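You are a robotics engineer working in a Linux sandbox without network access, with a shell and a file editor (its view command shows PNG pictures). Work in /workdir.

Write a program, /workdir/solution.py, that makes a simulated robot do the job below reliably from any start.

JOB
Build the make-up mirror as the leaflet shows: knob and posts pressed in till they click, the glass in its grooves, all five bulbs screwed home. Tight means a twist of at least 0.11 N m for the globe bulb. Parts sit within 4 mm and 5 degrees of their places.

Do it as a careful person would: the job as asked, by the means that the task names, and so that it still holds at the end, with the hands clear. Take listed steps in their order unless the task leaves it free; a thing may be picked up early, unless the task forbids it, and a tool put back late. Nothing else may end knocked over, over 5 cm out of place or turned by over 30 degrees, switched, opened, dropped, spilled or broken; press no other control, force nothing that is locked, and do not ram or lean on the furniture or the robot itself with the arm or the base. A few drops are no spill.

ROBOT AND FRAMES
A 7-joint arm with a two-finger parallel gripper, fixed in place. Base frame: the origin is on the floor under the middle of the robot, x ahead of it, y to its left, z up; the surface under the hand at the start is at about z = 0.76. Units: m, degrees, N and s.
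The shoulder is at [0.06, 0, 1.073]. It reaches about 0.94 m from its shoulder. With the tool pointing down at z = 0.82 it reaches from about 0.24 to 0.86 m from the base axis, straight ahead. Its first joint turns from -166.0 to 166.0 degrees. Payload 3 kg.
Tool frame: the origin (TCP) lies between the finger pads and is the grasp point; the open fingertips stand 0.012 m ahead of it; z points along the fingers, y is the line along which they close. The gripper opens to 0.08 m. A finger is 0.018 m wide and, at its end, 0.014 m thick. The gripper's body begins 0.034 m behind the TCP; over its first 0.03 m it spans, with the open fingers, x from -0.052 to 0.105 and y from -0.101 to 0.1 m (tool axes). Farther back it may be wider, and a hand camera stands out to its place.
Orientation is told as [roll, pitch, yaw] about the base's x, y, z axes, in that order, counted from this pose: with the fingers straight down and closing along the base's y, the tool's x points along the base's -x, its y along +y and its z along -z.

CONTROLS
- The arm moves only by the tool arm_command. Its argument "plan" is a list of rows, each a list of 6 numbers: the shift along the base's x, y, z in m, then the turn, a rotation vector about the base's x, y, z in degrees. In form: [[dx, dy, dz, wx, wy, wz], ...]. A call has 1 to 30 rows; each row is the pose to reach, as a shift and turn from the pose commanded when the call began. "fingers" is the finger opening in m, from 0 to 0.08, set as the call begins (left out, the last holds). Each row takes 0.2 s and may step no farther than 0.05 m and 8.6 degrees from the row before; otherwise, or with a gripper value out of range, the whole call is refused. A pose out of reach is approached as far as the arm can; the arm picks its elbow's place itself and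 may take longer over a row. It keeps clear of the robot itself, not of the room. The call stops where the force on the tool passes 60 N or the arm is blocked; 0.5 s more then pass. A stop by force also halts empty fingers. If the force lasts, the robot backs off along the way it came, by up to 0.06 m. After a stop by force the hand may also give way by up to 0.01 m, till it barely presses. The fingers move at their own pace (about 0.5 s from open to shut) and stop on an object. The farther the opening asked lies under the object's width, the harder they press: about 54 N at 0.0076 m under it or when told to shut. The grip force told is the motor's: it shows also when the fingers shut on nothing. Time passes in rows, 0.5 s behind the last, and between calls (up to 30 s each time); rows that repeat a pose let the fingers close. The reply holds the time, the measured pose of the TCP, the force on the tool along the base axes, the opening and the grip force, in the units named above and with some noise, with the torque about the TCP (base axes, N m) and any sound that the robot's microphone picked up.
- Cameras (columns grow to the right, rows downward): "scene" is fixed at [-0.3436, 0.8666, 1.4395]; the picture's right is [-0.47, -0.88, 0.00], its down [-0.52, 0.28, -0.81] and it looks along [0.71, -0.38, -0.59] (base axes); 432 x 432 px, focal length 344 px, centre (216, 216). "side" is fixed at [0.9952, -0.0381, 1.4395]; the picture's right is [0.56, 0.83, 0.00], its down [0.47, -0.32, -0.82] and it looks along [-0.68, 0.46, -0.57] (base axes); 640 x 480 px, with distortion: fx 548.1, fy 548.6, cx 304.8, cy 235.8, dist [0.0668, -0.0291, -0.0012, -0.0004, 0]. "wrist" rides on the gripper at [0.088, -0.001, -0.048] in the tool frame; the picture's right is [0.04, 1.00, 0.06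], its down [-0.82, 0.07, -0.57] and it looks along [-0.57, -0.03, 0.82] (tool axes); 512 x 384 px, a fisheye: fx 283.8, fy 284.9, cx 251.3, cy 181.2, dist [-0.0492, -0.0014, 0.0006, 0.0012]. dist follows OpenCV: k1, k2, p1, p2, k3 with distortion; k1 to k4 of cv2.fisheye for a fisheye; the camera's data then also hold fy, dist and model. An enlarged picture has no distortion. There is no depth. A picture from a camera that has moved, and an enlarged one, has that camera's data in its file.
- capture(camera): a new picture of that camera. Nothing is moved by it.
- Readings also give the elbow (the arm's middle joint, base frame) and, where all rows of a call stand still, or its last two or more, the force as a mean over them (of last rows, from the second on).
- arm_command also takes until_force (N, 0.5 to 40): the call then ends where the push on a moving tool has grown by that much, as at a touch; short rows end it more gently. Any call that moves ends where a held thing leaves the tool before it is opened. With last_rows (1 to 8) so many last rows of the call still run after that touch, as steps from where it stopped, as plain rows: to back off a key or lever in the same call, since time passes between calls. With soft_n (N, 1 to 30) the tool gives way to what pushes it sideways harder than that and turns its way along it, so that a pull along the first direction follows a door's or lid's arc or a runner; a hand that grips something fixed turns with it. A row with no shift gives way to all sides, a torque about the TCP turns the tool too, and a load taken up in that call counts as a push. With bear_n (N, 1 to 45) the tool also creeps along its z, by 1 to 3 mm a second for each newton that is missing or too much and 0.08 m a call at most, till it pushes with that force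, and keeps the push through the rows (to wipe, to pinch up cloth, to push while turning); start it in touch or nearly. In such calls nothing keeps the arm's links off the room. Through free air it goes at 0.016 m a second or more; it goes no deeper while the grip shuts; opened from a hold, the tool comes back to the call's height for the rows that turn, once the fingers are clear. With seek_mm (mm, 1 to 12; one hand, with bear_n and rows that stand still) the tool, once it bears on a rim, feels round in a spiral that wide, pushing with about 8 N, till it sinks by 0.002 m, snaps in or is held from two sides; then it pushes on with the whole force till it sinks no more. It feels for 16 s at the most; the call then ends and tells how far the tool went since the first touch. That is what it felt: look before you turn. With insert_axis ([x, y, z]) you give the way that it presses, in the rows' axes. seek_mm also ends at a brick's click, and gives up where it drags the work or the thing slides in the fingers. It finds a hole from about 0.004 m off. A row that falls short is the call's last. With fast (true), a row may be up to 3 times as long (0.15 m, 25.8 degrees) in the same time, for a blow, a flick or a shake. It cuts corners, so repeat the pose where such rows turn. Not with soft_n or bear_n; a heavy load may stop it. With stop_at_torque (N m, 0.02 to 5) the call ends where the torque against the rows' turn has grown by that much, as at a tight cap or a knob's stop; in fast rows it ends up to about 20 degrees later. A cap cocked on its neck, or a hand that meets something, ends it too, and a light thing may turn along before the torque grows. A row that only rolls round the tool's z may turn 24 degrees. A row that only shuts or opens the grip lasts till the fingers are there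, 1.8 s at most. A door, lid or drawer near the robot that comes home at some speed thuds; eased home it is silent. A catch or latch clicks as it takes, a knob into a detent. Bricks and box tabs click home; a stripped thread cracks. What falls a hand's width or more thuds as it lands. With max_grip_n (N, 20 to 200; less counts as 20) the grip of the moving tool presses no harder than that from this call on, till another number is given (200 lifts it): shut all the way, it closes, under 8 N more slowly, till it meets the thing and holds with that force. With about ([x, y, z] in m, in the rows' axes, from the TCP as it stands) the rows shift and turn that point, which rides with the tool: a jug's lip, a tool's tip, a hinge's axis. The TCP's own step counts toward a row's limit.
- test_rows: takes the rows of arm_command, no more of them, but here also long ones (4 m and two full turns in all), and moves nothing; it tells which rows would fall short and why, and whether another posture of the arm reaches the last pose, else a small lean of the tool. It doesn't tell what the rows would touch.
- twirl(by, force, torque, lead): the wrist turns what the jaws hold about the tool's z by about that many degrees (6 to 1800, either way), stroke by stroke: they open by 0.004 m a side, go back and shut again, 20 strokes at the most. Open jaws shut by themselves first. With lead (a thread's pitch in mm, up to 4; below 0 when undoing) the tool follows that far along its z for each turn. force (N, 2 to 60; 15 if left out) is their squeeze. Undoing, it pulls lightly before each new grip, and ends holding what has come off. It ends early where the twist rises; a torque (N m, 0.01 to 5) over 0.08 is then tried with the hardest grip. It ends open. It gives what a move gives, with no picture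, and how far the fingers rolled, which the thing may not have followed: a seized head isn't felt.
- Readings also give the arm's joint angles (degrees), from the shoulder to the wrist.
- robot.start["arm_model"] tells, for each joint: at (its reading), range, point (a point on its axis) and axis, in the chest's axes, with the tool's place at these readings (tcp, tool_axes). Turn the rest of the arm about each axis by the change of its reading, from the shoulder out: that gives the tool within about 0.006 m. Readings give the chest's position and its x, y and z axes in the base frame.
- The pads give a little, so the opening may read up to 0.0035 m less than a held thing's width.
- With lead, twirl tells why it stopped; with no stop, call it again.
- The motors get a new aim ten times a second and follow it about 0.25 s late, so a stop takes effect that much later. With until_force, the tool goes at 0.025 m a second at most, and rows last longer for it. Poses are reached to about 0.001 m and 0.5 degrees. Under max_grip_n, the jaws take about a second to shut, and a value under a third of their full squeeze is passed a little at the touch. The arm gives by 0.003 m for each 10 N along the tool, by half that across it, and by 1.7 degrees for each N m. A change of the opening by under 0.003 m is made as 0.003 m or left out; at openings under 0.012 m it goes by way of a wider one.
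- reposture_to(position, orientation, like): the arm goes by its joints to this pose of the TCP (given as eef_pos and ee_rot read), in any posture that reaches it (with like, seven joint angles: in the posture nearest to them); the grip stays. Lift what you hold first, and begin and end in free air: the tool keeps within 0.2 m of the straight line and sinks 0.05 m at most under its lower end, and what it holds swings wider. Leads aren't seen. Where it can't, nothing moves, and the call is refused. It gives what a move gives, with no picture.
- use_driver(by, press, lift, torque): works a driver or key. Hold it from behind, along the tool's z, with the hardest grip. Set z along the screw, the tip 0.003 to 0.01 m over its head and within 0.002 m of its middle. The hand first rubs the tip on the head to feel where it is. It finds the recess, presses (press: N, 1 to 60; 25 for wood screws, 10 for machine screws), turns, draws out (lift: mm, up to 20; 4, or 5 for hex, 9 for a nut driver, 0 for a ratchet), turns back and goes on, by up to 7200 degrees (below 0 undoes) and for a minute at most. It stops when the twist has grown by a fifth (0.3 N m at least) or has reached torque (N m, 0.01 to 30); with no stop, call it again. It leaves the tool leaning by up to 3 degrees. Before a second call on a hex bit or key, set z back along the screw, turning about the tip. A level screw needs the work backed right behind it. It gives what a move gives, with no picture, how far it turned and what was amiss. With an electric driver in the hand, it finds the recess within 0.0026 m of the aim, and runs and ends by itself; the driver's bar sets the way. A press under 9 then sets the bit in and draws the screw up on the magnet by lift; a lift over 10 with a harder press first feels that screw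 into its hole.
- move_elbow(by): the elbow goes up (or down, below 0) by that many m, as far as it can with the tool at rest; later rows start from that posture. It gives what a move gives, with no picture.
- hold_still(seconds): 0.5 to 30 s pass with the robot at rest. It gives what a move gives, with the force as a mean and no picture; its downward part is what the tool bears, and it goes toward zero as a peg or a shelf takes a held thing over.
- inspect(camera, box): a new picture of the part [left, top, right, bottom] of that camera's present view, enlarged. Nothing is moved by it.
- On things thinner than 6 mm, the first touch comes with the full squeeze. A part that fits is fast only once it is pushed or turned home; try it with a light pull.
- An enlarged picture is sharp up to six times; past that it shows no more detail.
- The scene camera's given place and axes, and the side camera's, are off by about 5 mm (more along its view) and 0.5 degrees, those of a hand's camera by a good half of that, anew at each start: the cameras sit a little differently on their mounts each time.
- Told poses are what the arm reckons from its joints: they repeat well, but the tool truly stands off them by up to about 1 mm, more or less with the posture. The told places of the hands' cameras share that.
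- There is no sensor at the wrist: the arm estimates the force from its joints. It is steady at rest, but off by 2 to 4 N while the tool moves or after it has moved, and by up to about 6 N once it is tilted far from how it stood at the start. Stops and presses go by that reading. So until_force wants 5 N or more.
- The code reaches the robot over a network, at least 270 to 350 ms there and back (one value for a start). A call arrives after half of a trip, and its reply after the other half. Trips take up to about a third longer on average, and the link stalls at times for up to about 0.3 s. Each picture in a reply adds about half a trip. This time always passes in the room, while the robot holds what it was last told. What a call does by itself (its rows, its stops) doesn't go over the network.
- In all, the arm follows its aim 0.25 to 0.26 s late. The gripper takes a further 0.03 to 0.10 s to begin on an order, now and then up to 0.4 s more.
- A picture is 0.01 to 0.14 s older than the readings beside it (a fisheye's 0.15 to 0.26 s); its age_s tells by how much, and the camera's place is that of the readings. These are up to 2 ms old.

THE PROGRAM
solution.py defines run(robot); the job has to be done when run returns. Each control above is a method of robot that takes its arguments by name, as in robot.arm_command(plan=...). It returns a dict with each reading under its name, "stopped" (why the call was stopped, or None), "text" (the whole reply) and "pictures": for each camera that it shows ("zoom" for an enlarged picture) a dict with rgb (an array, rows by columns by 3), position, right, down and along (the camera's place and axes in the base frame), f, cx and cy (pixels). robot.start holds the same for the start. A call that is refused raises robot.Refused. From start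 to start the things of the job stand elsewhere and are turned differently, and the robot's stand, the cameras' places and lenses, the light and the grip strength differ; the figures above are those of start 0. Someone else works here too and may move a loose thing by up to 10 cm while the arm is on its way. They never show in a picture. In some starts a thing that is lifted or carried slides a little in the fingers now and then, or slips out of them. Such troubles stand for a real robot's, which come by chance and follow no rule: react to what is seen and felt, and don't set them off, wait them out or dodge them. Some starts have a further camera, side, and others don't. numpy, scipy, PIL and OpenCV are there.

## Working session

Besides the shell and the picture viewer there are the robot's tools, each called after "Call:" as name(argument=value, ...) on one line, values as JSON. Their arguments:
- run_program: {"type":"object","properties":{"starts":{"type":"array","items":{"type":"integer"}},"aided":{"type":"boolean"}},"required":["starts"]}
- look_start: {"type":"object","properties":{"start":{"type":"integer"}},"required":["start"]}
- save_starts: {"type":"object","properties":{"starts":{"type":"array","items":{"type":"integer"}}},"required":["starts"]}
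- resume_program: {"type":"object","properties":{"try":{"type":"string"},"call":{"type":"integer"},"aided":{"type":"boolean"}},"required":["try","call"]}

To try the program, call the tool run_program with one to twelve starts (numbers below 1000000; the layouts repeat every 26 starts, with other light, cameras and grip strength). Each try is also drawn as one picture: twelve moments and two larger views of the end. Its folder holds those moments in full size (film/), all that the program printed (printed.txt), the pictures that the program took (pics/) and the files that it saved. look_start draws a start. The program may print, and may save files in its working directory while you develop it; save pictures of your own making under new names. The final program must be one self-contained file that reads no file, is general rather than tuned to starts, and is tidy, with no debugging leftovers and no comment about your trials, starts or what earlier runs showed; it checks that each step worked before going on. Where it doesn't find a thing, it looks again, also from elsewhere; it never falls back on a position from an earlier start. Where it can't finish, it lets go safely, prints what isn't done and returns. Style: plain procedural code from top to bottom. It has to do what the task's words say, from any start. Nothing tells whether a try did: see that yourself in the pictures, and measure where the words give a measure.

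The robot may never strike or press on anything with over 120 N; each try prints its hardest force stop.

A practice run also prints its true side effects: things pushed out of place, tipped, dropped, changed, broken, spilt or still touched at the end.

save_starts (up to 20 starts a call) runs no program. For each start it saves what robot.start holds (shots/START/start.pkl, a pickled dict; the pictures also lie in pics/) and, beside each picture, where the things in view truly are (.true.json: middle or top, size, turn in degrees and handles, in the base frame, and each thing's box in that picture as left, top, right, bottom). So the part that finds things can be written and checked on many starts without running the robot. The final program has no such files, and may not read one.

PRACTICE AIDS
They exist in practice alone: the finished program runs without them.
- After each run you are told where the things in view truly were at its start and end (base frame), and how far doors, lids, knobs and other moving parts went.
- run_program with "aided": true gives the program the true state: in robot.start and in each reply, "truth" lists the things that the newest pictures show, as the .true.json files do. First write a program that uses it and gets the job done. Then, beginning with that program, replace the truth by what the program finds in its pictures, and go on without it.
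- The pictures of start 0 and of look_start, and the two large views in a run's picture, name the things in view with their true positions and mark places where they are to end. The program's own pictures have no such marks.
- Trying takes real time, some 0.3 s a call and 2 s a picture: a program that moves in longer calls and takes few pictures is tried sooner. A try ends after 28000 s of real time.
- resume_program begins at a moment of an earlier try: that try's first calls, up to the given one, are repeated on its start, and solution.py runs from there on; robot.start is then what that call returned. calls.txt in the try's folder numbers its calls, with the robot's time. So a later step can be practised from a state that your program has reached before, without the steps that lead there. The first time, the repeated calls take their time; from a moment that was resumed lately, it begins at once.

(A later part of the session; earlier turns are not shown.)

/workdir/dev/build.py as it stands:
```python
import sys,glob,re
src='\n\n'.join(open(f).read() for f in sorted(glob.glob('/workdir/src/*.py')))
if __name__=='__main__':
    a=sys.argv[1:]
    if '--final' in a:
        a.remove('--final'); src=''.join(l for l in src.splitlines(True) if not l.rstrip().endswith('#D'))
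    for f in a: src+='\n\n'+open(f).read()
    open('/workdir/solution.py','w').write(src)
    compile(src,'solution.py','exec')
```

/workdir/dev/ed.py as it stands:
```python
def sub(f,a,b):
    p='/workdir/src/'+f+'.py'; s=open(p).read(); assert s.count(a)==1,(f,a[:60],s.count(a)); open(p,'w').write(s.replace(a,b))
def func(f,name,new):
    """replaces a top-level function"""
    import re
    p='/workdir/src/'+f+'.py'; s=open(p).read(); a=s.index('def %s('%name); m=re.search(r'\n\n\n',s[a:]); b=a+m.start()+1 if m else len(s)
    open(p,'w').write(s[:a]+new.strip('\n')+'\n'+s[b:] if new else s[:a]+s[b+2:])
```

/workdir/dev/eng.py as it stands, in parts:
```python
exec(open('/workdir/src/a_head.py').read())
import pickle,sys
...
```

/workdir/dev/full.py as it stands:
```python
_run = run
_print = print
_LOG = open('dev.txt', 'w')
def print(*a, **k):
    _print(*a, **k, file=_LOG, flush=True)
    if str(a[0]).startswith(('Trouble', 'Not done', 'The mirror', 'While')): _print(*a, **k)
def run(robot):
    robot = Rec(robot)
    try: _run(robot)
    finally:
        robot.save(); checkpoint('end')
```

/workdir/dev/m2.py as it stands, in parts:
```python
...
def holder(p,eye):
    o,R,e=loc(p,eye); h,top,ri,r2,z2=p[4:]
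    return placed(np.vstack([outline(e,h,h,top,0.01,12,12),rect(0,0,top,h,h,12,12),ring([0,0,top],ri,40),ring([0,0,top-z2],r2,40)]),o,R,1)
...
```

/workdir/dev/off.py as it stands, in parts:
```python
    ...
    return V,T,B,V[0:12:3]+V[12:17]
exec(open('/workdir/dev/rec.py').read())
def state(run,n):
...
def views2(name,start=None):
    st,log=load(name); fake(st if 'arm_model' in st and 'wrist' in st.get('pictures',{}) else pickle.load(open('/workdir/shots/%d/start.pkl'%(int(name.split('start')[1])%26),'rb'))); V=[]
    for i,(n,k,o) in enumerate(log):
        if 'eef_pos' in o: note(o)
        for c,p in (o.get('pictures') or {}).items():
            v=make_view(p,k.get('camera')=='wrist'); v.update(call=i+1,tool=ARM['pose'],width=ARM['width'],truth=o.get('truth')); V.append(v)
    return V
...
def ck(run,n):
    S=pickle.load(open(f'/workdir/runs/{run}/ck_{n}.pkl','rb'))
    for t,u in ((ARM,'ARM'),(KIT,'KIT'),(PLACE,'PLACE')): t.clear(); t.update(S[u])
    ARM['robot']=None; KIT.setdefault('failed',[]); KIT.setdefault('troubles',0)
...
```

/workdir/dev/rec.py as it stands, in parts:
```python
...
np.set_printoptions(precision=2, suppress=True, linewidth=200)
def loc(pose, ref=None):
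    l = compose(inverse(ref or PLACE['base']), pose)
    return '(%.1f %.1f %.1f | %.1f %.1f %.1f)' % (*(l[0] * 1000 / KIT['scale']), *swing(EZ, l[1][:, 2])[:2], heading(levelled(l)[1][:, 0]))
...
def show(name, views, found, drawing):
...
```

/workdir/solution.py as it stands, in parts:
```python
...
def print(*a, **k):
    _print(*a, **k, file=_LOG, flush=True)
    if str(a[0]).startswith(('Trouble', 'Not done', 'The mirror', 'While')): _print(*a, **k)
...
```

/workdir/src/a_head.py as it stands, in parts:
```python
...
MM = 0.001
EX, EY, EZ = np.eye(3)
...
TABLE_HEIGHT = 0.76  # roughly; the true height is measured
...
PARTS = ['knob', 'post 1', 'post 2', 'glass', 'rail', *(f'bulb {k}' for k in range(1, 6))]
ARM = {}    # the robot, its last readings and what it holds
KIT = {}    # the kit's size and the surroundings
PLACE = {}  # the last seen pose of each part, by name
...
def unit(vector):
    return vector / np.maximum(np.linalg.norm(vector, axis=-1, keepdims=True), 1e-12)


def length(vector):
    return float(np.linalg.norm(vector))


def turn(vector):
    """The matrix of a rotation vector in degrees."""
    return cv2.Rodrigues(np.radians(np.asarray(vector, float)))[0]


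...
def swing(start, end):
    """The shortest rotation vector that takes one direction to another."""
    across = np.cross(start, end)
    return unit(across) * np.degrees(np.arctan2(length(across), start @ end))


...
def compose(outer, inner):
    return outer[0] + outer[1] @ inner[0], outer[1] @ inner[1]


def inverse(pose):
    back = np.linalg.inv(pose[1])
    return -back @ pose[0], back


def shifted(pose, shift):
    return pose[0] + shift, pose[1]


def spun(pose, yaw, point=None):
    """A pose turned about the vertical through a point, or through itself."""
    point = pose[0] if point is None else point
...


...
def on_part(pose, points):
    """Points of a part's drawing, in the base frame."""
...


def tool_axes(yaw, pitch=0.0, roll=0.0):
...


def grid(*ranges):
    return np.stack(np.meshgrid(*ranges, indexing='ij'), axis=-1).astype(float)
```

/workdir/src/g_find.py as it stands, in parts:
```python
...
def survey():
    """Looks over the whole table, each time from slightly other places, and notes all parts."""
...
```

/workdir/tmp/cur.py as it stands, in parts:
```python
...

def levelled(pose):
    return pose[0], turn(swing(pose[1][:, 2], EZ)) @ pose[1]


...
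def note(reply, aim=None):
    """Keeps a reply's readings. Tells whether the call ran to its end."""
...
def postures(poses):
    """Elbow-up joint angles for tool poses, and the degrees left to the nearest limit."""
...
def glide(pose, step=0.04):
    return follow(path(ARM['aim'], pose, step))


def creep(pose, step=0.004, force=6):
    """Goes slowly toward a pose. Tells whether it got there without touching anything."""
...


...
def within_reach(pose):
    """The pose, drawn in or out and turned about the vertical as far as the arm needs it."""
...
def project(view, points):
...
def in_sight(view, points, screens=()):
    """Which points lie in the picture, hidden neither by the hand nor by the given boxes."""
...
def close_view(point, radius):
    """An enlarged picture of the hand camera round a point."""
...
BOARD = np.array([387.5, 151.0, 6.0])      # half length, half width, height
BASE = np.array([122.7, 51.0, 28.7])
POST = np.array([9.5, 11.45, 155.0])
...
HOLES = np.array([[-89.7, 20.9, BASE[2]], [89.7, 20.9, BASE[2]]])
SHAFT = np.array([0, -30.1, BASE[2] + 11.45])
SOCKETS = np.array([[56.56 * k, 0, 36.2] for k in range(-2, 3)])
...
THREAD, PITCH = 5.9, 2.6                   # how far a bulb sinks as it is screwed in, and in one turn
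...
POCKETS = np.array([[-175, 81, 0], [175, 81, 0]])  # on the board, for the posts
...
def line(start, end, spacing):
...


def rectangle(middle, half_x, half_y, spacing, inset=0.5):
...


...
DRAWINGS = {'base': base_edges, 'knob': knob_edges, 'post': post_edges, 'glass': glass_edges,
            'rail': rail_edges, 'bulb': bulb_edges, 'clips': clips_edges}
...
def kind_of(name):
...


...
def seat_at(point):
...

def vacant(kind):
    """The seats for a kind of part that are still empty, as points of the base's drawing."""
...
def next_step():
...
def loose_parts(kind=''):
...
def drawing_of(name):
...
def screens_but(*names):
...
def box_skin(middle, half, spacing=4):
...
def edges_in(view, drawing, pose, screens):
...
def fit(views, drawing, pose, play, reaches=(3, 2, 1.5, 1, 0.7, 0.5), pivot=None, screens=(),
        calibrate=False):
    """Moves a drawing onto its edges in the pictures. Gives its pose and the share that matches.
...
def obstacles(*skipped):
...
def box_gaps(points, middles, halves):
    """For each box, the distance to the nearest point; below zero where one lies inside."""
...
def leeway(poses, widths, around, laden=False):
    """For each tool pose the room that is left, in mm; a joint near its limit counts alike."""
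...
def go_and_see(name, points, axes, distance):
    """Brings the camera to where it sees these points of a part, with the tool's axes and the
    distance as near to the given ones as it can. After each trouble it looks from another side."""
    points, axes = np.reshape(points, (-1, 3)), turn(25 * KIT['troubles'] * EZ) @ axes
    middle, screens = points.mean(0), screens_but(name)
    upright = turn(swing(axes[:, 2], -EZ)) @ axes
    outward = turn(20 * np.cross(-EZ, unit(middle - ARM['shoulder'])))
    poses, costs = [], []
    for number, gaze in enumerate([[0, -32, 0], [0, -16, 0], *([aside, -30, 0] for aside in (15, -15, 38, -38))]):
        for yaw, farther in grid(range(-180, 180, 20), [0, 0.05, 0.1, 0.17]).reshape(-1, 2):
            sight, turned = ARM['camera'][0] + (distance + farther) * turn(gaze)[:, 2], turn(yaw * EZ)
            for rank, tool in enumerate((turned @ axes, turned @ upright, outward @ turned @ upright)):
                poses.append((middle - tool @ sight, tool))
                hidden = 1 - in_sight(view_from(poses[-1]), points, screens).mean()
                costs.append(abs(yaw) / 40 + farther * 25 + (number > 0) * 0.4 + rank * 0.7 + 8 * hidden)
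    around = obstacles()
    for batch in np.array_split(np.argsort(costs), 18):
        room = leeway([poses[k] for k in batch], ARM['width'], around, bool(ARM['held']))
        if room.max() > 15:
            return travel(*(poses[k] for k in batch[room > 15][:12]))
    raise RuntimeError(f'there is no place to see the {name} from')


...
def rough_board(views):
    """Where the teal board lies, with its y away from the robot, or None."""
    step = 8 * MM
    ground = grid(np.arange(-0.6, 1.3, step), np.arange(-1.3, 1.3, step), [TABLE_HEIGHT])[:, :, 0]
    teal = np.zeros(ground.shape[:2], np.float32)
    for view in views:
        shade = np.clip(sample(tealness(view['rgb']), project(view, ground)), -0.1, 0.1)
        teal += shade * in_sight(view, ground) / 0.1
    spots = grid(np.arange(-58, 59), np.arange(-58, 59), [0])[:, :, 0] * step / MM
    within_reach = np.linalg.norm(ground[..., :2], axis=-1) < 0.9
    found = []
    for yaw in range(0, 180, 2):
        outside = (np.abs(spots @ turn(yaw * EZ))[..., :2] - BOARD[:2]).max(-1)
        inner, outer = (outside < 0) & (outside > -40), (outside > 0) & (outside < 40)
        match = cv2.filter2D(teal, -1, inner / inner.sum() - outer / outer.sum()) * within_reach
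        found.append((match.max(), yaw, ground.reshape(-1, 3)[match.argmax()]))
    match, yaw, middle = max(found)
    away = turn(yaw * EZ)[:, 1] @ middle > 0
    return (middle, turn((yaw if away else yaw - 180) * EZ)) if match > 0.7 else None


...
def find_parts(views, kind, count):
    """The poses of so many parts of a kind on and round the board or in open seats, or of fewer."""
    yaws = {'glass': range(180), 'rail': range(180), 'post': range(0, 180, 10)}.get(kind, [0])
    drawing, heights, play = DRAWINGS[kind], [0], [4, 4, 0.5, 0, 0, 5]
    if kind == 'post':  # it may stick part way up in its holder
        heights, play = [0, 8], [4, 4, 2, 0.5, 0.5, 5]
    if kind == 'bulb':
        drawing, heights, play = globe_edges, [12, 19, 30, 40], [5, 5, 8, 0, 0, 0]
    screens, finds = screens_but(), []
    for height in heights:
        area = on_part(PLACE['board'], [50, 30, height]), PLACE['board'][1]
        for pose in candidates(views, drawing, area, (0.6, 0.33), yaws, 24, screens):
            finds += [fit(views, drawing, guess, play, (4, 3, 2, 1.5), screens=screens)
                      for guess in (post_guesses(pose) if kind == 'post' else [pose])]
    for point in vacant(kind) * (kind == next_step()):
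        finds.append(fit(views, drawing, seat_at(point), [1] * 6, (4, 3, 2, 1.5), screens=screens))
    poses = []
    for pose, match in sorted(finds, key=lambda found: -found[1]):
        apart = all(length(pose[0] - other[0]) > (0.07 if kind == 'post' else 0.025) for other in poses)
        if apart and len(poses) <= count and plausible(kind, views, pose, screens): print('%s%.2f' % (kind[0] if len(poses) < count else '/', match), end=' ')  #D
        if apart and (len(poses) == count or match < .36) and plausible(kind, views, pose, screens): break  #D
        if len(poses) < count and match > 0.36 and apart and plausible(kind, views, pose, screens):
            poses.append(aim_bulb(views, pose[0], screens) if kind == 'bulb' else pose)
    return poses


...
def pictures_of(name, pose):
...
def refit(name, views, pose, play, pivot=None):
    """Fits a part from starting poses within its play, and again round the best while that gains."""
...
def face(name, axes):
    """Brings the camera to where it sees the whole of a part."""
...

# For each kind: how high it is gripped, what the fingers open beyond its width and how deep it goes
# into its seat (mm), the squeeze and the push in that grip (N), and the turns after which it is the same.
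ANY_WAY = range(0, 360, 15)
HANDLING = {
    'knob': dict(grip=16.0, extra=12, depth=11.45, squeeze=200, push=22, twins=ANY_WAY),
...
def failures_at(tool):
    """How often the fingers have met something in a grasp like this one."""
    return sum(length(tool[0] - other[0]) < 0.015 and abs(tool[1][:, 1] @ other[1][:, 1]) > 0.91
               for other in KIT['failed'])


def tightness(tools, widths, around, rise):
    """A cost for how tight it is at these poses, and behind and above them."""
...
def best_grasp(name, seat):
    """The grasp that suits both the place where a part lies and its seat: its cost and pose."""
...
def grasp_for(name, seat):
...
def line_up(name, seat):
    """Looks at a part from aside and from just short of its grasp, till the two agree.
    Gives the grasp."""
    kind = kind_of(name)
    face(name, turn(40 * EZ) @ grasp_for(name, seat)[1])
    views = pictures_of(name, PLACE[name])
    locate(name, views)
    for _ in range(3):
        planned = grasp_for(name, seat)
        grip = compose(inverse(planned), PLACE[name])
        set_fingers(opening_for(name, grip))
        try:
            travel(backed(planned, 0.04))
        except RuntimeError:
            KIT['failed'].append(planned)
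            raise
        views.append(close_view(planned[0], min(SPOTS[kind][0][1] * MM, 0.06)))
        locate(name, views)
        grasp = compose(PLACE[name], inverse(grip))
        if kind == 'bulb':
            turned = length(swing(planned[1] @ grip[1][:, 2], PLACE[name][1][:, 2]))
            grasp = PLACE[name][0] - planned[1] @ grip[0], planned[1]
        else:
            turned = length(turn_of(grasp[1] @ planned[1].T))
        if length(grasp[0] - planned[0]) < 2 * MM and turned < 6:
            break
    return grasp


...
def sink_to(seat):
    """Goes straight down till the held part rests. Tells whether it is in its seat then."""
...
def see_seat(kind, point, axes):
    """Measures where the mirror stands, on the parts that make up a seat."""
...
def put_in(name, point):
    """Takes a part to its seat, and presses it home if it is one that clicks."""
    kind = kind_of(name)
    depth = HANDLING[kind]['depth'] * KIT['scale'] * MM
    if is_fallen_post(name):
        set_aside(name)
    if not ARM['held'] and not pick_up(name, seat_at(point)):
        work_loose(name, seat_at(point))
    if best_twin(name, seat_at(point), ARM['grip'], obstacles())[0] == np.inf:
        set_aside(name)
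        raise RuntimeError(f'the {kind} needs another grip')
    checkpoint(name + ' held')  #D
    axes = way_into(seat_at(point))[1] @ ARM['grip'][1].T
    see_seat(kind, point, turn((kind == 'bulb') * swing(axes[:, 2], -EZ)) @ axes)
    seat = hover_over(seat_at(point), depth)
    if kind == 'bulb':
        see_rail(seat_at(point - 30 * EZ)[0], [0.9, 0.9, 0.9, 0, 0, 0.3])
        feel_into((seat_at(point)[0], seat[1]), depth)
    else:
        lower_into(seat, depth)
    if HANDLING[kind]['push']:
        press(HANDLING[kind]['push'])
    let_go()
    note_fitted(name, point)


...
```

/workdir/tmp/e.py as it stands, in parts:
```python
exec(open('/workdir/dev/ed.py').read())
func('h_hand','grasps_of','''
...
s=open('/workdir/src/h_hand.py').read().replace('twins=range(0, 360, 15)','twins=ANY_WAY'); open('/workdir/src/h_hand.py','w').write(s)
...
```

View /workdir/tmp/m.png

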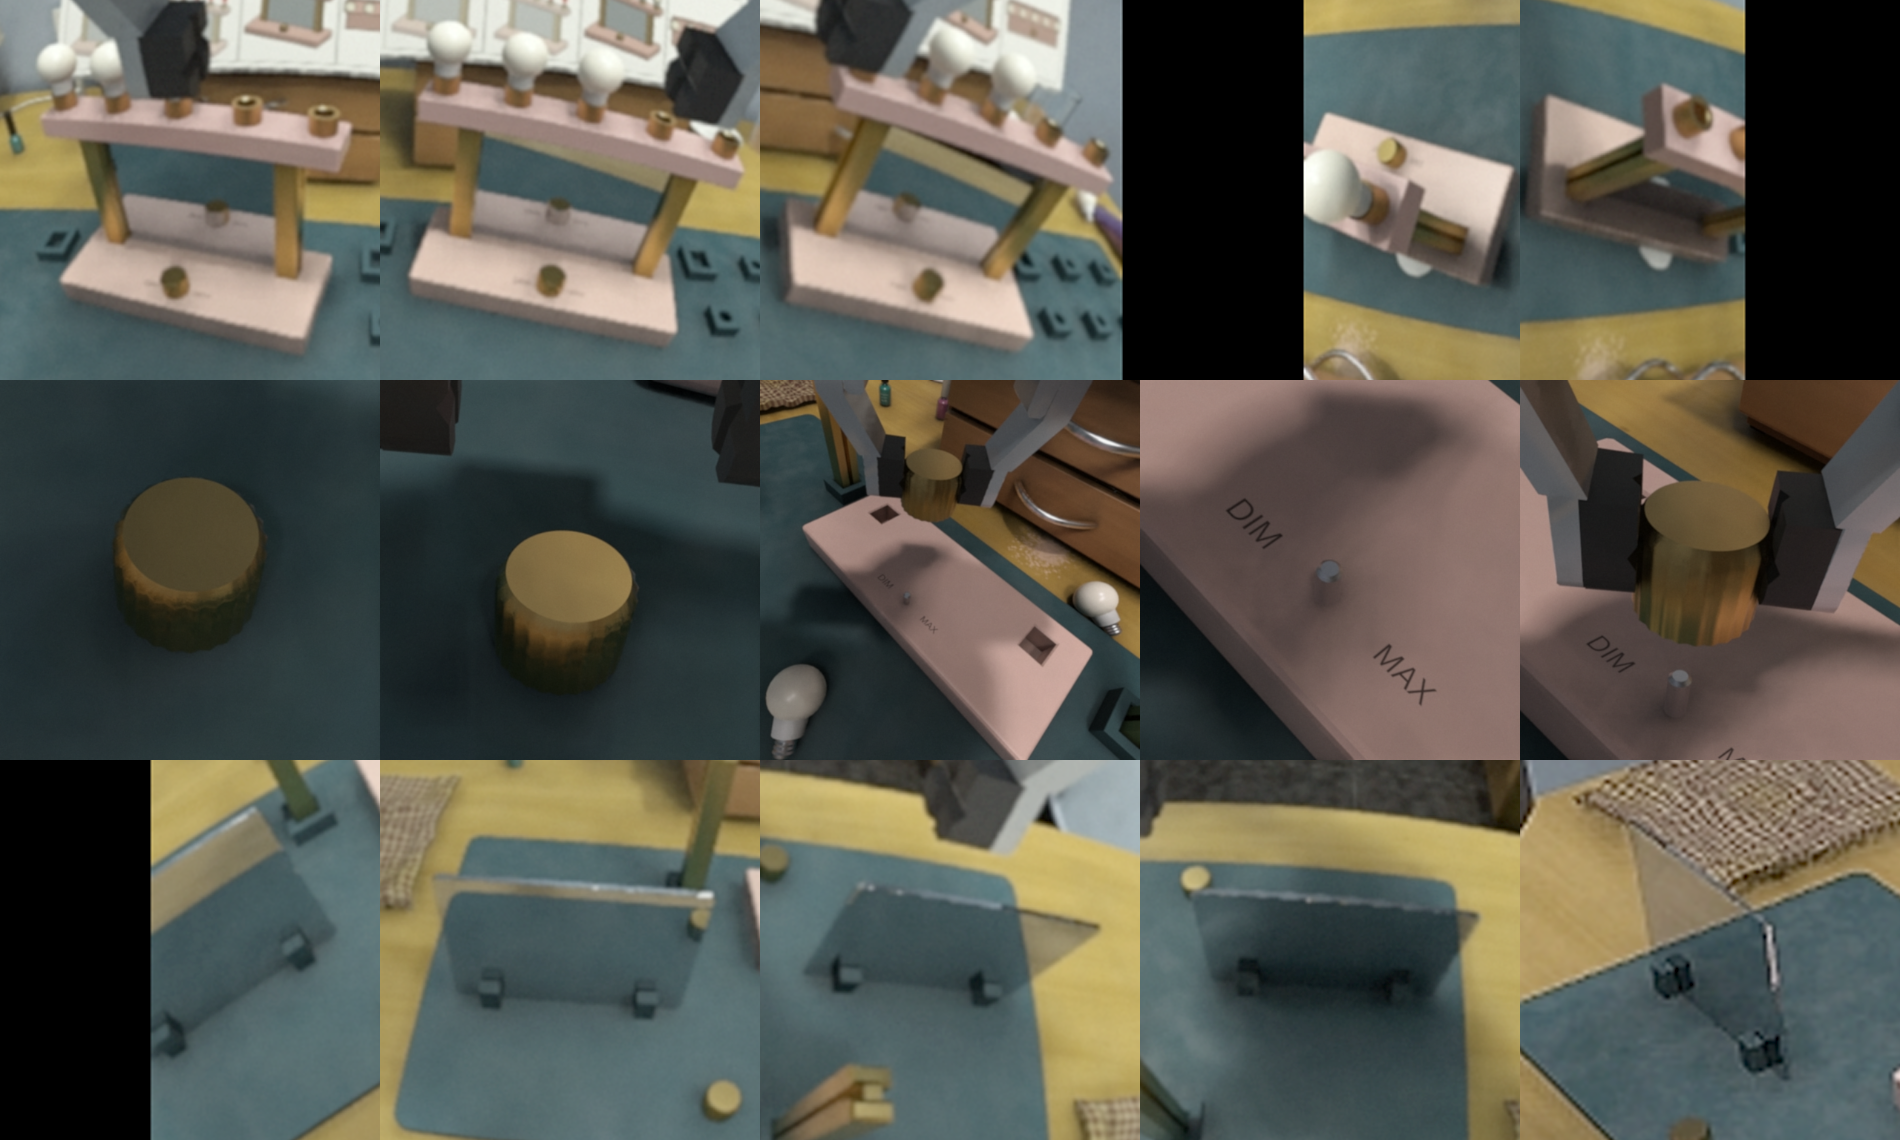

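```bash
cd /workdir; awk 'length>100 && !/#D$/ {print FILENAME":"FNR":"$0}' src/*.py | sed 's/^src.//' 
```

```text
b_arm.py:93:    """Brings the arm back to the posture that is planned with, in steps that leave the tool at rest."""
c_cam.py:25:            screens += [(middle, part[1], np.full(3, 10 * MM)) for middle in on_part(part, SOCKETS - 10 * EZ)]
c_cam.py:62:        spread = np.minimum(off_axis / np.maximum(local[..., 2], 1e-6), 1.6 if view['model'] else 1e3)
c_cam.py:68:    return np.all((pixels >= border) & (pixels < np.array(view['rgb'].shape[1::-1]) - 1 - border), -1)
c_cam.py:110:    KIT.update(scale=1.0, room=np.zeros((0, 3)), surveys=0, troubles=0, surveyed=False, measured=False, missing=[],
c_cam.py:114:    told = np.array(picture['position']), np.array([picture[k] for k in ('right', 'down', 'along')]).T
d_parts.py:14:THREAD, PITCH = 5.9, 2.6                   # how far a bulb sinks as it is screwed in, and in one turn
d_parts.py:18:HOLDERS = ([([x, y, 7.2], [15, 15, 7.2]) for x, y in ((180, 0), (255, 0), (331, 0), (255, 81), (331, 81))]
d_parts.py:20:           + [([x, -38, 11], [7.5, 12.5, 11]) for x in (-331, -218)])  # on the board: middle, half sizes
d_parts.py:107:    rim = np.vstack([rectangle(np.array([0, sign * 7.14, height]), POST[0] - less, 4.31 - less, 0.7, 1)
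d_parts.py:131:    if abs(eye[1]) < 10 and length(eye) < 400:  # edge on: its three corners, and both sides of its bevels
d_parts.py:138:    edges = [rectangle(top * EZ, half_x, half_y, 4), line([-half_x, near_y, 0], [half_x, near_y, 0], 6)]
d_parts.py:169:    stem = np.vstack([neck[neck[:, 5] > 0.5], rim[clear], cap[bare & (cap[:, 5] > 0.5)], tip[tip[:, 2] < -32.2]])
d_parts.py:212:    return [name for name in PARTS if name.startswith(kind) and name in PLACE and name not in KIT['fitted']]
d_parts.py:226:    return held_post_edges if kind_of(name) == 'post' and name == ARM['held'] else DRAWINGS[kind_of(name)]
d_parts.py:248:        return np.vstack([rectangle(-EZ, *BOARD[:2], 6)[:, :3], *(box_skin(*holder) for holder in HOLDERS)])
e_fit.py:34:    return sides, offsets, 1 / np.abs(gain), (merit[best] > 0) * np.clip((here[best] - 0.25) / 0.6, 0, 1)
e_fit.py:56:            rows.append(np.c_[sides @ axes, np.radians(np.cross(points - centre, sides)) @ axes / MM,
e_fit.py:86:    counts = [sum(len(edges_in(view, drawing, pose, screens)[0]) for view in views) for pose, _ in finds]
e_fit.py:87:    return [finds[k] for k in np.argsort([(0.35 - found[1]) * count for found, count in zip(finds, counts)])]
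f_move.py:5:FOREARM = [(0, -10, 64), (0, 40, 62), (0, 90, 64), (70, 80, 58), (130, 35, 88), (210, 10, 80), (290, 0, 85)]
f_move.py:68:        wanted = np.array([min(25, *(room - 1 + 0.1 * length(pose[0] - end[0]) / MM for end, room in ends))
f_move.py:79:    """The stops from a pose up to a height: straight up, or first aside where something overhangs."""
f_move.py:84:                         for far, up in ((0.025, 0.04), (0.05, 0.04), (0.07, 0.01)) for yaw in range(0, 360, 30)]
f_move.py:85:    routes = ([*stops, within_reach((np.r_[stops[-1][0][:2], height], pose[1]))] for stops in starts)
f_move.py:125:    for number, gaze in enumerate([[0, -32, 0], [0, -16, 0], *([aside, -30, 0] for aside in (15, -15, 38, -38))]):
f_move.py:127:            sight, turned = ARM['camera'][0] + (distance + farther) * turn(gaze)[:, 2], turn(yaw * EZ)
f_move.py:128:            for rank, tool in enumerate((turned @ axes, turned @ upright, outward @ turned @ upright)):
f_move.py:131:                costs.append(abs(yaw) / 40 + farther * 25 + (number > 0) * 0.4 + rank * 0.7 + 8 * hidden)
g_find.py:38:        if not glide(spun(shifted(here, (TABLE_HEIGHT + 0.4 - here[0][2]) * EZ), yaw, ARM['shoulder']), 0.02):
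g_find.py:50:        tables = (project(view, points), in_sight(view, points, screens) * np.clip(steep, 0, 1) ** 2,
g_find.py:52:        pixels, weight, rays = (cv2.resize(table.astype(np.float32), None, fx=5, fy=5) for table in tables)
g_find.py:84:        for layer, channel in [(layer, k) for layer in maps for k in ((2,) if layer < 0 else (0, 1))]:
g_find.py:104:        first, *others = (sample(pattern, cv2.resize(project(view, eye + rays / near), None, fx=4, fy=4))
g_find.py:106:        costs.append(cv2.blur(sum((other - first) ** 2 for other in others).sum(2), (8, 8))[2::4, 2::4])
g_find.py:110:    contrast = cv2.blur(sum(slope ** 2 for slope in np.gradient(first, axis=(0, 1))).sum(2), (4, 4))[2::4, 2::4]
g_find.py:111:    sure = (rival > 2 * costs.min(0) + 0.02) & (contrast > 0.2 * ndimage.maximum_filter(contrast, 5))
g_find.py:128:    gap = min(box_gaps((pose[0] - middle)[None] @ axes, [0], [half])[0] for middle, axes, half in screens)
g_find.py:134:    poses = [(middle, turn(yaw * EZ) @ turn(tilt * EY)) for yaw in range(0, 360, 15) for tilt in (70, 90)]
g_find.py:172:        apart = all(length(pose[0] - other[0]) > (0.07 if kind == 'post' else 0.025) for other in poses)
g_find.py:188:            pose, match = fit(views, drawing, pose, [5, 4, 8, 0, 6, 3], (5, 4, 3, 2, 1.5), pose, screens)
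g_find.py:212:            pose, match = fit(views, base_edges, pose, [10, 10, 10, 0, 0, 3], (6, 5, 4, 3, 2, 2, 1.5),
g_find.py:245:    for about, pitch, roll in ((175, 30, 0), (90, 10, 0), (0, 10, -28), (0, -18, 0), (0, 10, 28), (-70, 10, 0)):
g_find.py:246:        go_and_see('base', on_part(base, [*HOLES, SHAFT]), tool_axes(yaw + about, pitch, roll), 0.28)
g_find.py:250:                      (4, 3, 2, 2, 1.5, 1, 1, 0.7, 0.5), screens=screens_but('base'), calibrate=True)
g_find.py:284:        stations = [within_reach((on_part(board, [x + offset, y, height]), tool_axes(yaw + 180, 15)))
h_hand.py:4:SPOTS = {'base': [(BASE[2] * EZ, 135)], 'knob': [(9 * EZ, 32)], 'post': [(145 * EZ, 30), (40 * EZ, 50)],
h_hand.py:13:    return [close_view(on_part(pose, np.multiply(middle, side)), radius * MM) for middle, radius in spots]
h_hand.py:17:    """Fits a part from starting poses within its play, and again round the best while that gains."""
h_hand.py:26:            found, match = fit(views, drawing, compose(moved, inverse(hinge)), play, pivot=moved, screens=screens)
h_hand.py:49:    match = fit(views[-1:], drawing_of(name), pose, [0.5] * 6, (1, 0.7), screens=screens_but(name))[1]
h_hand.py:86:# into its seat (mm), the squeeze and the push in that grip (N), and the turns after which it is the same.
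h_hand.py:173:            room[left] = np.minimum(room[left], leeway([others[k] for k in left], widths[left], around))
h_hand.py:179:    costs = tightness(tools, width, obstacles(*skipped), 0.04) + np.abs(postures(tools)[0][:, 6] + 100) / 50
h_hand.py:351:    if (not depth or creep(shifted(tool, (depth - 0.005) * EZ - 0.5 * miss), 0.002)) and sink_to(seat):
h_hand.py:355:        note(ARM['robot'].arm_command(plan=[[0] * 6] * 3, bear_n=10, seek_mm=3, insert_axis=[0, 0, -1]))
i_room.py:25:        apart = min([0.07] + [cKDTree(skin).query(PLACE[name][0])[0] for name in loose_parts('knob')])
i_room.py:36:    pose, match = refit('clips', [close_view(top, 0.035) for top in tops], clips, [3, 3, 0.3, 0, 0, 1.5])
i_room.py:85:    """Walks a wedged post out of its holder. That jolts the board, so the glass is clipped first."""
i_room.py:116:    for other in sorted(loose_parts(), key=lambda other: length(PLACE[other][0] - PLACE[name][0]))[1:]:
j_steps.py:13:        views = pictures_of(host, PLACE[host]) + [close_view(mouth, 0.04) for _ in range(2 - len(hosts))]
j_steps.py:69:    pose, match = refit(name, pictures_of(name, PLACE[name]), PLACE[name], [1, 1, 2, lean, lean, 0.7])
j_steps.py:80:    see_seat(kind_of(name), KIT['fitted'][name], turn(swing(ARM['aim'][1][:, 2], -EZ)) @ ARM['aim'][1])
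```

```bash
cd /workdir && mkdir -p bak/src_9 && cp src/*.py bak/src_9/ && cat > tmp/tidy1.py <<'E'
R={}
def L(f,n,new,count=1): R.setdefault(f,[]).append((n,count,new.strip('\n')))
L('b_arm',93,'''    """Brings the arm back to the elbow-up posture, in steps that leave the tool at rest."""''')
L('c_cam',25,'''
            screens += [(middle, part[1], np.full(3, 10 * MM))
                        for middle in on_part(part, SOCKETS - 10 * EZ)]''')
L('c_cam',62,'''
        widest = 1.6 if view['model'] else 1e3
        spread = np.minimum(off_axis / np.maximum(local[..., 2], 1e-6), widest)''')
L('c_cam',68,'''
    size = np.array(view['rgb'].shape[1::-1])
    return np.all((pixels >= border) & (pixels < size - 1 - border), -1)''')
L('c_cam',110,'''
    KIT.update(scale=1.0,                     # the kit's size against the drawings
               measured=False,                # whether that size and the camera's mount are known
               room=np.zeros((0, 3)),         # points on the things round the board
               surveys=0, surveyed=False,     # looks over the table, and whether the last one holds
               missing=[],                    # the parts that it did not show
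               fitted={'base': np.zeros(3)},  # the parts in their seats, with the seats
               screwed=set(), fast={'base'},  # the seated bulbs, and the parts that are home
               clipped=False,                 # whether the glass was put into its clips
               troubles=0, failed=[])         # setbacks with the present part; grasps to avoid''',2)
L('c_cam',114,'''
    axes = np.array([picture[key] for key in ('right', 'down', 'along')]).T
    ARM['camera'] = compose(inverse(ARM['pose']), (np.array(picture['position']), axes))''',2)
L('d_parts',14,'''THREAD, PITCH = 5.9, 2.6                   # how far a bulb is screwed down in all, and in one turn''')
L('d_parts',18,'''
BULB_HOLDERS = [(180, 0), (255, 0), (331, 0), (255, 81), (331, 81)]
HOLDERS = ([([x, y, 7.2], [15, 15, 7.2]) for x, y in BULB_HOLDERS]  # middle, half sizes
           + [(pocket + 6 * EZ, [19, 21, 6]) for pocket in POCKETS]
           + [([x, -38, 11], [7.5, 12.5, 11]) for x in (-331, -218)])''',3)
L('d_parts',107,'''
    rim = np.vstack([rectangle(middle, POST[0] - less, 4.31 - less, 0.7, 1)
                     for middle in np.array([[0, -7.14, height], [0, 7.14, height]])])''',2)
L('d_parts',131,'''    if abs(eye[1]) < 10 and length(eye) < 400:  # edge on: three corners, both sides of the bevels''')
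L('d_parts',138,'''
    edges = [rectangle(top * EZ, half_x, half_y, 4),
             line([-half_x, near_y, 0], [half_x, near_y, 0], 6)]''')
L('d_parts',169,'''
    stem = np.vstack([neck[neck[:, 5] > 0.5], rim[clear], cap[bare & (cap[:, 5] > 0.5)],
                      tip[tip[:, 2] < -32.2]])''')
L('d_parts',212,'''
    return [name for name in PARTS
            if name.startswith(kind) and name in PLACE and name not in KIT['fitted']]''')
L('d_parts',226,'''
    if kind_of(name) == 'post' and name == ARM['held']:
        return held_post_edges
    return DRAWINGS[kind_of(name)]''')
L('d_parts',248,'''
        holders = [box_skin(*holder) for holder in HOLDERS]
        return np.vstack([rectangle(-EZ, *BOARD[:2], 6)[:, :3], *holders])''')
L('e_fit',34,'''
    clear = (merit[best] > 0) * np.clip((here[best] - 0.25) / 0.6, 0, 1)
    return sides, offsets, 1 / np.abs(gain), clear''')
L('e_fit',56,'''
            rows.append(np.c_[sides @ axes,
                              np.radians(np.cross(points - centre, sides)) @ axes / MM,
                              (sides * (points - pose[0])).sum(1) / MM,
                              -sides @ eye_axes,''',2)
L('e_fit',86,'''
    gains = [(match - 0.35) * sum(len(edges_in(view, drawing, pose, screens)[0]) for view in views)
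             for pose, match in finds]
    return [finds[k] for k in np.argsort(np.negative(gains))]''',2)
L('f_move',5,'''
FOREARM = [(0, -10, 64), (0, 40, 62), (0, 90, 64), (70, 80, 58), (130, 35, 88), (210, 10, 80),
           (290, 0, 85)]
# Lines of sight of the hand camera, as turns of the tool's z; the last ones look past a held part.
GAZES = [[0, -32, 0], [0, -16, 0], [15, -30, 0], [-15, -30, 0], [38, -30, 0], [-38, -30, 0]]''')
L('f_move',68,'''
        places = np.array([pose[0] for pose in poses])
        eased = [room - 1 + 0.1 * np.linalg.norm(places - end[0], axis=1) / MM for end, room in ends]
        wanted = np.minimum(np.min(eased, axis=0), 25)'''.replace("eased = [","near = [").replace("np.min(eased","np.min(near"))
L('f_move',79,'''    """The stops from a pose up to a height: straight up, or first aside under an overhang."""''')
L('f_move',83,'''
    sidesteps = [far * turn(yaw * EZ)[:, 0] + min(up, rise) * EZ
                 for far, up in ((0.025, 0.04), (0.05, 0.04), (0.07, 0.01))
                 for yaw in range(0, 360, 30)]
    routes = ([*stops, within_reach((np.r_[stops[-1][0][:2], height], pose[1]))]
              for stops in [[pose]] + [[pose, shifted(pose, step)] for step in sidesteps])''',3)
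L('f_move',125,'''
    for gaze in GAZES:
        for yaw, farther in grid(range(-180, 180, 20), [0, 0.05, 0.1, 0.17]).reshape(-1, 2):
            sight = ARM['camera'][0] + (distance + farther) * turn(gaze)[:, 2]
            spin, cost = turn(yaw * EZ), abs(yaw) / 40 + farther * 25 + (gaze != GAZES[0]) * 0.4
            for rank, tool in enumerate((spin @ axes, spin @ upright, outward @ spin @ upright)):''',4)
L('f_move',131,'''                costs.append(cost + rank * 0.7 + 8 * hidden)''')
L('g_find',38,'''        if not glide(spun(lookout, yaw, ARM['shoulder']), 0.02):''')
L('g_find',32,'''    lookout = np.r_[ARM['aim'][0][:2], TABLE_HEIGHT + 0.4], ARM['aim'][1]''')
L('g_find',50,'''
        weight = in_sight(view, points, screens) * np.clip(steep, 0, 1) ** 2
        coarse = project(view, points), weight, unit(np.dstack(np.gradient(steep)))
        pixels, weight, rays = (cv2.resize(np.float32(table), None, fx=5, fy=5) for table in coarse)''',3)
L('g_find',84,'''        for layer, channel in channels:''')
L('g_find',79,'''
    channels = [(layer, k) for layer in maps for k in ((2,) if layer < 0 else (0, 1))]
    best, best_yaw = -1, 0''')
L('g_find',104,'''
        pixels = [cv2.resize(project(view, eye + rays / near), None, fx=4, fy=4) for view in views]
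        first, *others = map(sample, patterns, pixels)
        unlike = sum((other - first) ** 2 for other in others).sum(2)
        costs.append(cv2.blur(unlike, (8, 8))[2::4, 2::4])''',3)
L('g_find',110,'''
    slopes = sum(slope ** 2 for slope in np.gradient(first, axis=(0, 1))).sum(2)
    contrast = cv2.blur(slopes, (4, 4))[2::4, 2::4]
    sure = rival > 2 * costs.min(0) + 0.02
    sure &= contrast > 0.2 * ndimage.maximum_filter(contrast, 5)''',2)
L('g_find',128,'''
    gap = min(box_gaps((pose[0] - middle)[None] @ axes, [0], [half])[0]
              for middle, axes, half in screens)''')
L('g_find',134,'''
    poses = [(middle, turn(yaw * EZ) @ turn(tilt * EY))
             for yaw in range(0, 360, 15) for tilt in (70, 90)]''')
L('g_find',172,'''        apart = all(length(pose[0] - other[0]) > spacing for other in poses)''')
L('g_find',170,'''    poses, spacing = [], 0.07 if kind == 'post' else 0.025''')
L('g_find',188,'''
            pose, match = fit(views, drawing, pose, [5, 4, 8, 0, 6, 3], (5, 4, 3, 2, 1.5),
                              pivot=pose, screens=screens)''')
L('g_find',212,'''
            pose, match = fit(views, base_edges, pose, [10, 10, 10, 0, 0, 3],
                              (6, 5, 4, 3, 2, 2, 1.5), calibrate=True)''',2)
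L('g_find',245,'''
    stances = (175, 30, 0), (90, 10, 0), (0, 10, -28), (0, -18, 0), (0, 10, 28), (-70, 10, 0)
    for about, *lean in stances:
        go_and_see('base', on_part(base, [*HOLES, SHAFT]), tool_axes(yaw + about, *lean), 0.28)''',2)
L('g_find',250,'''
                      (4, 3, 2, 2, 1.5, 1, 1, 0.7, 0.5), screens=screens_but('base'),
                      calibrate=True)''')
L('g_find',284,'''
        spots = on_part(board, [[x + offset, y, height] for y in (60, 30, 0, -40, -80)])
        stations = [within_reach((spot, tool_axes(yaw + 180, 15))) for spot in spots]''',2)
L('h_hand',4,'''
SPOTS = {'base': [(BASE[2] * EZ, 135)],
         'knob': [(9 * EZ, 32)],
         'post': [(145 * EZ, 30), (40 * EZ, 50)],
         'fallen post': [(145 * EZ, 30), (10 * EZ, 30)],
         'glass': [(80 * EZ, 120), ([80, 0, 105], 28), ([85, 0, 10], 28)],
         'rail': [(25 * EZ, 140), ([60, 0, 25], 40)],
         'bulb': [(-8 * EZ, 48)]}''',4)
L('h_hand',13,'''
    return [close_view(on_part(pose, np.multiply(middle, side)), radius * MM)
            for middle, radius in spots]''')
L('h_hand',17,'''    """Fits a part from several poses within its play, and again round the best while it gains."""''')
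L('h_hand',26,'''
            found, match = fit(views, drawing, compose(moved, inverse(hinge)), play,
                               pivot=moved, screens=screens)''')
L('h_hand',49,'''
    _, match = fit(views[-1:], drawing_of(name), pose, [0.5] * 6, (1, 0.7),
                   screens=screens_but(name))''')
L('h_hand',85,'''
# For each kind: how high it is gripped, what the fingers open beyond its width and how deep it
# goes into its seat (mm), the squeeze and the push in that grip (N), and the turns about its own
# axis after which it is the same.''',2)
L('h_hand',173,'''
            poses = [others[k] for k in left]
            room[left] = np.minimum(room[left], leeway(poses, widths[left], around))''')
L('h_hand',179,'''
    wound_up = np.abs(postures(tools)[0][:, 6] + 100)  # the last joint needs room to screw
    costs = tightness(tools, width, obstacles(*skipped), 0.04) + wound_up / 50''')
L('h_hand',351,'''
    entered = not depth or creep(shifted(tool, (depth - 0.005) * EZ - 0.5 * miss), 0.002)
    if entered and sink_to(seat):''')
L('h_hand',355,'''
        note(ARM['robot'].arm_command(plan=[[0] * 6] * 3, bear_n=10, seek_mm=3,
                                      insert_axis=[0, 0, -1]))''')
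L('i_room',25,'''
        knobs = [cKDTree(skin).query(PLACE[name][0])[0] for name in loose_parts('knob')]
        apart = min([0.07, *knobs])''')
L('i_room',36,'''
    views = [close_view(top, 0.035) for top in tops]
    pose, match = refit('clips', views, clips, [3, 3, 0.3, 0, 0, 1.5])''')
L('i_room',85,'''    """Walks a wedged post out of its holder. As that jolts the board, it clips the glass first."""''')
L('i_room',116,'''
    by_distance = sorted(loose_parts(), key=lambda other: length(PLACE[other][0] - PLACE[name][0]))
    for other in by_distance[1:]:''')
L('j_steps',13,'''
        views = pictures_of(host, PLACE[host])
        if len(hosts) == 1:
            views.append(close_view(mouth, 0.04))''')
L('j_steps',69,'''
    views = pictures_of(name, PLACE[name])
    pose, match = refit(name, views, PLACE[name], [1, 1, 2, lean, lean, 0.7])''')
L('j_steps',80,'''    see_seat(kind_of(name), KIT['fitted'][name], pointing_down(ARM['aim'][1]))''')
for f,items in R.items():
    p='/workdir/src/%s.py'%f; S=open('/workdir/bak/src_9/%s.py'%f).read().split('\n')
    for n,c,new in sorted(items,reverse=True): S[n-1:n-1+c]=new.split('\n')
    open(p,'w').write('\n'.join(S))
exec(open('/workdir/dev/ed.py').read())
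import shutil; shutil.copy('/workdir/bak/src_9/a_head.py','/workdir/src/a_head.py')
sub('a_head',"def grid(*ranges):","""def pointing_down(axes):
    return turn(swing(axes[:, 2], -EZ)) @ axes


def grid(*ranges):""")
sub('f_move',"upright = turn(swing(axes[:, 2], -EZ)) @ axes","upright = pointing_down(axes)")
sub('j_steps',"turn((kind == 'bulb') * swing(axes[:, 2], -EZ)) @ axes)","pointing_down(axes) if kind == 'bulb' else axes)")
sub('g_find',"""    within_reach = np.linalg""","""    reachable = np.linalg""")
sub('g_find',"* within_reach\n","* reachable\n")
sub('g_find',"for point in vacant(kind) * (kind == next_step()):","for point in vacant(kind) if kind == next_step() else []:")
E
python tmp/tidy1.py && awk 'length>100 && !/#D$/ {print FILENAME":"FNR":"$0}' src/*.py; diff -U0 bak/src_9 src | grep '^-' | grep -v '^---' | awk 'length<=101' | cut -c1-130
```

```text
-               fitted={'base': np.zeros(3)}, screwed=set(), fast={'base'}, clipped=False, failed=[])
-    ARM['camera'] = compose(inverse(ARM['pose']), told)
-                     for sign in (-1, 1)])
-                              (sides * (points - pose[0])).sum(1) / MM, -sides @ eye_axes,
-    starts = [[pose]] + [[pose, shifted(pose, far * turn(yaw * EZ)[:, 0] + min(up, rise) * EZ)]
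-    upright = turn(swing(axes[:, 2], -EZ)) @ axes
-    within_reach = np.linalg.norm(ground[..., :2], axis=-1) < 0.9
-        match = cv2.filter2D(teal, -1, inner / inner.sum() - outer / outer.sum()) * within_reach
-    here = ARM['aim']
-                  unit(np.dstack(np.gradient(steep))))
-                          for view, pattern in zip(views, patterns))
-    for point in vacant(kind) * (kind == next_step()):
-    poses = []
-                              calibrate=True)
-                    for y in (60, 30, 0, -40, -80)]
-         'rail': [(25 * EZ, 140), ([60, 0, 25], 40)], 'bulb': [(-8 * EZ, 48)],
-         'fallen post': [(145 * EZ, 30), (10 * EZ, 30)]}
-# For each kind: how high it is gripped, what the fingers open beyond its width and how deep it goes
-    see_seat(kind, point, turn((kind == 'bulb') * swing(axes[:, 2], -EZ)) @ axes)
```

```bash
cd /workdir && cat > dev/lint.py <<'E'
import ast,builtins,symtable,collections
src=open('/workdir/solution.py').read(); t=ast.parse(src)
loads=collections.Counter(n.id for n in ast.walk(t) if isinstance(n,ast.Name) and isinstance(n.ctx,ast.Load))
top=symtable.symtable(src,'s','exec'); G={s.get_name() for s in top.get_symbols() if s.is_assigned() or s.is_imported() or s.is_namespace()}
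print('unused globals',[g for g in G if not loads[g]])
def walk(tb):
    for c in tb.get_children():
        for s in c.get_symbols():
            if s.is_global() and s.get_name() not in G and not hasattr(builtins,s.get_name()): print('undefined',c.get_name(),s.get_name())
        walk(c)
walk(top)
F={f.name for f in t.body if isinstance(f,ast.FunctionDef)}
for f in t.body:
    if isinstance(f,ast.FunctionDef):
        st={n.id for n in ast.walk(f) if isinstance(n,ast.Name) and isinstance(n.ctx,ast.Store)}|{a.arg for a in f.args.args}
        ld={n.id for n in ast.walk(f) if isinstance(n,ast.Name) and isinstance(n.ctx,ast.Load)}
        if st-ld-{'_'}: print('unused in',f.name,st-ld-{'_'})
        if st&F: print('shadows in',f.name,st&F)
print('no doc (>4 lines):',' '.join(f.name for f in t.body if isinstance(f,ast.FunctionDef) and not ast.get_docstring(f) and f.end_lineno-f.lineno>3))
print('lines',src.count('\n'),'long',sum(len(l)>100 for l in src.split('\n')),'prints',src.count('print('),'4 blank','\n\n\n\n' in src)
E
python dev/build.py --final && python dev/lint.py
```

```text
Traceback (most recent call last):
  File "/workdir/dev/build.py", line 9, in <module>
    compile(src,'solution.py','exec')
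    ~~~~~~~^^^^^^^^^^^^^^^^^^^^^^^^^^
  File "solution.py", line 798
    for pose in poses])
IndentationError: unexpected indent
```

```bash
cd /workdir && python - <<'E'
exec(open('dev/ed.py').read())
sub('f_move',"""25)
                           for pose in poses])
""","25)\n")
E
python dev/build.py --final && python dev/lint.py; sed -n '/^def roomiest/,/^def routes_to/p' src/f_move.py
```

```text
unused globals ['levelled']
shadows in note {'twist'}
shadows in hand_blocks {'block'}
unused in board_edges {'eye'}
unused in clips_edges {'eye'}
shadows in fit {'calibrate'}
shadows in edge_map {'run'}
unused in grasp_for {'cost'}
shadows in press {'twist'}
no doc (>4 lines): follow make_view project line ring base_edges post_edges glass_edges rail_edges bulb_edges drawing_of edges_in routes_to find_board find_loose_parts pictures_of grasp_for way_into let_go run
lines 2001 long 0 prints 3 4 blank False
def roomiest(routes, around, ends):
    """The first of some routes that leaves all the room wanted, or else the best, and the share
    of that room that it leaves. Less is wanted near the ends, given with their own room."""
    best = None, -np.inf
    for stops in routes:
        poses = [pose for leg in zip(stops, stops[1:]) for pose in path(*leg, 0.015, eased=False)]
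        places = np.array([pose[0] for pose in poses])
        near = [room - 1 + 0.1 * np.linalg.norm(places - end[0], axis=1) / MM for end, room in ends]
        wanted = np.minimum(np.min(near, axis=0), 25)
        least = np.minimum(wanted, min(4, *(room - 1 for _, room in ends))) - 2
        shares = (leeway(poses, ARM['width'], around, bool(ARM['held'])) - least) / (wanted - least)
        best = best_of([best, (stops, shares.min())])
        if best[1] > 0.8:
            break
    return best


def way_up(pose, height, around, ends):
    """The stops from a pose up to a height: straight up, or first aside under an overhang."""
    rise = height - pose[0][2]
    if rise < 0.01:
        return [pose]
    sidesteps = [far * turn(yaw * EZ)[:, 0] + min(up, rise) * EZ
                 for far, up in ((0.025, 0.04), (0.05, 0.04), (0.07, 0.01))
                 for yaw in range(0, 360, 30)]
    routes = ([*stops, within_reach((np.r_[stops[-1][0][:2], height], pose[1]))]
              for stops in [[pose]] + [[pose, shifted(pose, step)] for step in sidesteps])
    return roomiest(routes, around, ends)[0]


def routes_to(goal, around, ends):
```

```bash
cd /workdir && python - <<'E'
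exec(open('dev/ed.py').read())
import re
func('a_head','levelled','')
s=open('dev/rec.py').read().replace("def loc(","def levelled(pose):\n    return pose[0], turn(swing(pose[1][:, 2], EZ)) @ pose[1]\ndef loc(",1); open('dev/rec.py','w').write(s)
def within(f,name,pairs):
    p='src/%s.py'%f; s=open(p).read(); a=s.index('def %s('%name); m=re.search(r'\n\n\n',s[a:]); b=a+m.start() if m else len(s); t=s[a:b]
    for x,y in pairs: t,n=re.subn(x,y,t); assert n,(name,x)
    open(p,'w').write(s[:a]+t+s[b:])
def doc(f,name,text): within(f,name,[(r'^(def [^\n]*:\n)',r'\1    """%s"""\n'%text)])
within('b_arm','note',[(r'\btwist\b','skew')])
within('h_hand','press',[(r'\btwist\b','skew')])
within('c_cam','hand_blocks',[(r'\bblock\b','box')])
within('e_fit','fit',[(r'\bcalibrate\b','calibrating')])
s=open('src/g_find.py').read().replace('calibrate=True','calibrating=True'); open('src/g_find.py','w').write(s)
within('g_find','edge_map',[(r'(?<!the )\brun\b','edges')])
within('h_hand','grasp_for',[(r'cost, grasp = best_grasp\(name, seat\)','_, grasp = best_grasp(name, seat)'),(r"% cost,","% _,")])
doc('b_arm','follow','Moves through poses. Tells whether the arm got to the last one.')
doc('c_cam','make_view',"A picture with its camera's data, and the boxes that hide things in it.")
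doc('c_cam','project','The pixels at which points show.')
doc('d_parts','base_edges','Its outline, the two holes for the posts and the shaft for the knob.')
doc('d_parts','post_edges','An H-shaped bar with a bevelled top.')
doc('d_parts','glass_edges','A thin plate, standing on a long side.')
doc('d_parts','rail_edges','Its outline, its sockets and the globes of the bulbs that are screwed home.')
doc('d_parts','bulb_edges','The globe, the neck and the cap, as far as they do not hide each other.')
doc('e_fit','edges_in',"The points and directions of a drawing's edges that a picture can show.")
doc('f_move','routes_to','Lists of stops: the straight way if it is short, then higher and higher ones.')
doc('g_find','find_board',"Measures the board's outline, at the height at which the base stands.")
doc('g_find','find_loose_parts','Notes anew where all the parts are that are neither fitted nor held.')
doc('h_hand','pictures_of','Enlarged pictures of a part, from where the hand is.')
doc('h_hand','way_into',"The held part's pose in a seat, turned so that the hand has the most room.")
doc('h_hand','let_go','Opens the fingers a little and backs away from the part.')
doc('k_run','run','Builds the mirror, takes the hand away and tells what is not done.')
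doc('a_head','grid','All combinations of some values, along the last axis.')
sub('h_hand','''"""How often the fingers have met something in a grasp like this one."""''','''"""How often a grasp like this one could not be reached."""''')
E
python dev/build.py --final && python dev/lint.py && python dev/build.py dev/rec.py dev/full.py && cat > tmp/t54.py <<'E'
exec(open('/workdir/dev/off.py').read())
run='043_start68'; V=views2(run); ck(run,140); vs=[v for v in V if v['call']<=140][-17:]
P0=dict(PLACE); R0=KIT['room']; sets=[vs[i:i+3] for i in range(0,12,3)]; views=vs[0:12:3]+vs[12:]
scan_table=lambda o:(sets,views)
survey(); print(len(R0),len(KIT['room']),max(length(PLACE[k][0]-P0[k][0]) for k in P0))
ck(run,588); glide=lambda p,s=0:(ARM.update(aim=p,pose=p,joints=postures([p])[0][0]),print('go',loc(p)),True)[-1]; raise_elbow=lambda:0; set_fingers=lambda w,s=0:ARM.update(width=w)
t=time.time(); face('bulb 4',turn(40*EZ)@grasp_for('bulb 4',seat_at(vacant('bulb')[0]))[1]); print(time.time()-t)
E
python tmp/t54.py
```

```text
unused globals ['run']
unused in board_edges {'eye'}
unused in clips_edges {'eye'}
no doc (>4 lines): line ring drawing_of grasp_for
lines 2014 long 0 prints 3 4 blank False
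   mirror (0.0 -0.0 0.0 | -0.0 -0.0 -0.0) 0.59
g0.62 /0.25 r0.48 /0.39 p0.56 p0.55 /0.13 b0.69 b0.68 b0.65 b0.62 b0.57 /0.33 k0.65 2731 2731 1.5239971081389247e-05
   grasp bulb 4 4.7 (368.2 245.4 11.3 | -20.0 0.9 87.6)
   travel: share -0.04 ends 30.0 15.9, 5 stops
   travel: share 0.61 ends 30.0 19.1, 5 stops
go (-0.2 20.6 312.5 | 71.5 165.0 111.6)
go (344.5 185.3 312.5 | 85.8 135.0 147.6)
go (344.5 185.3 128.0 | 85.8 135.0 147.6)
go (345.5 253.6 118.3 | 85.8 135.0 147.6)
11.435332298278809
```

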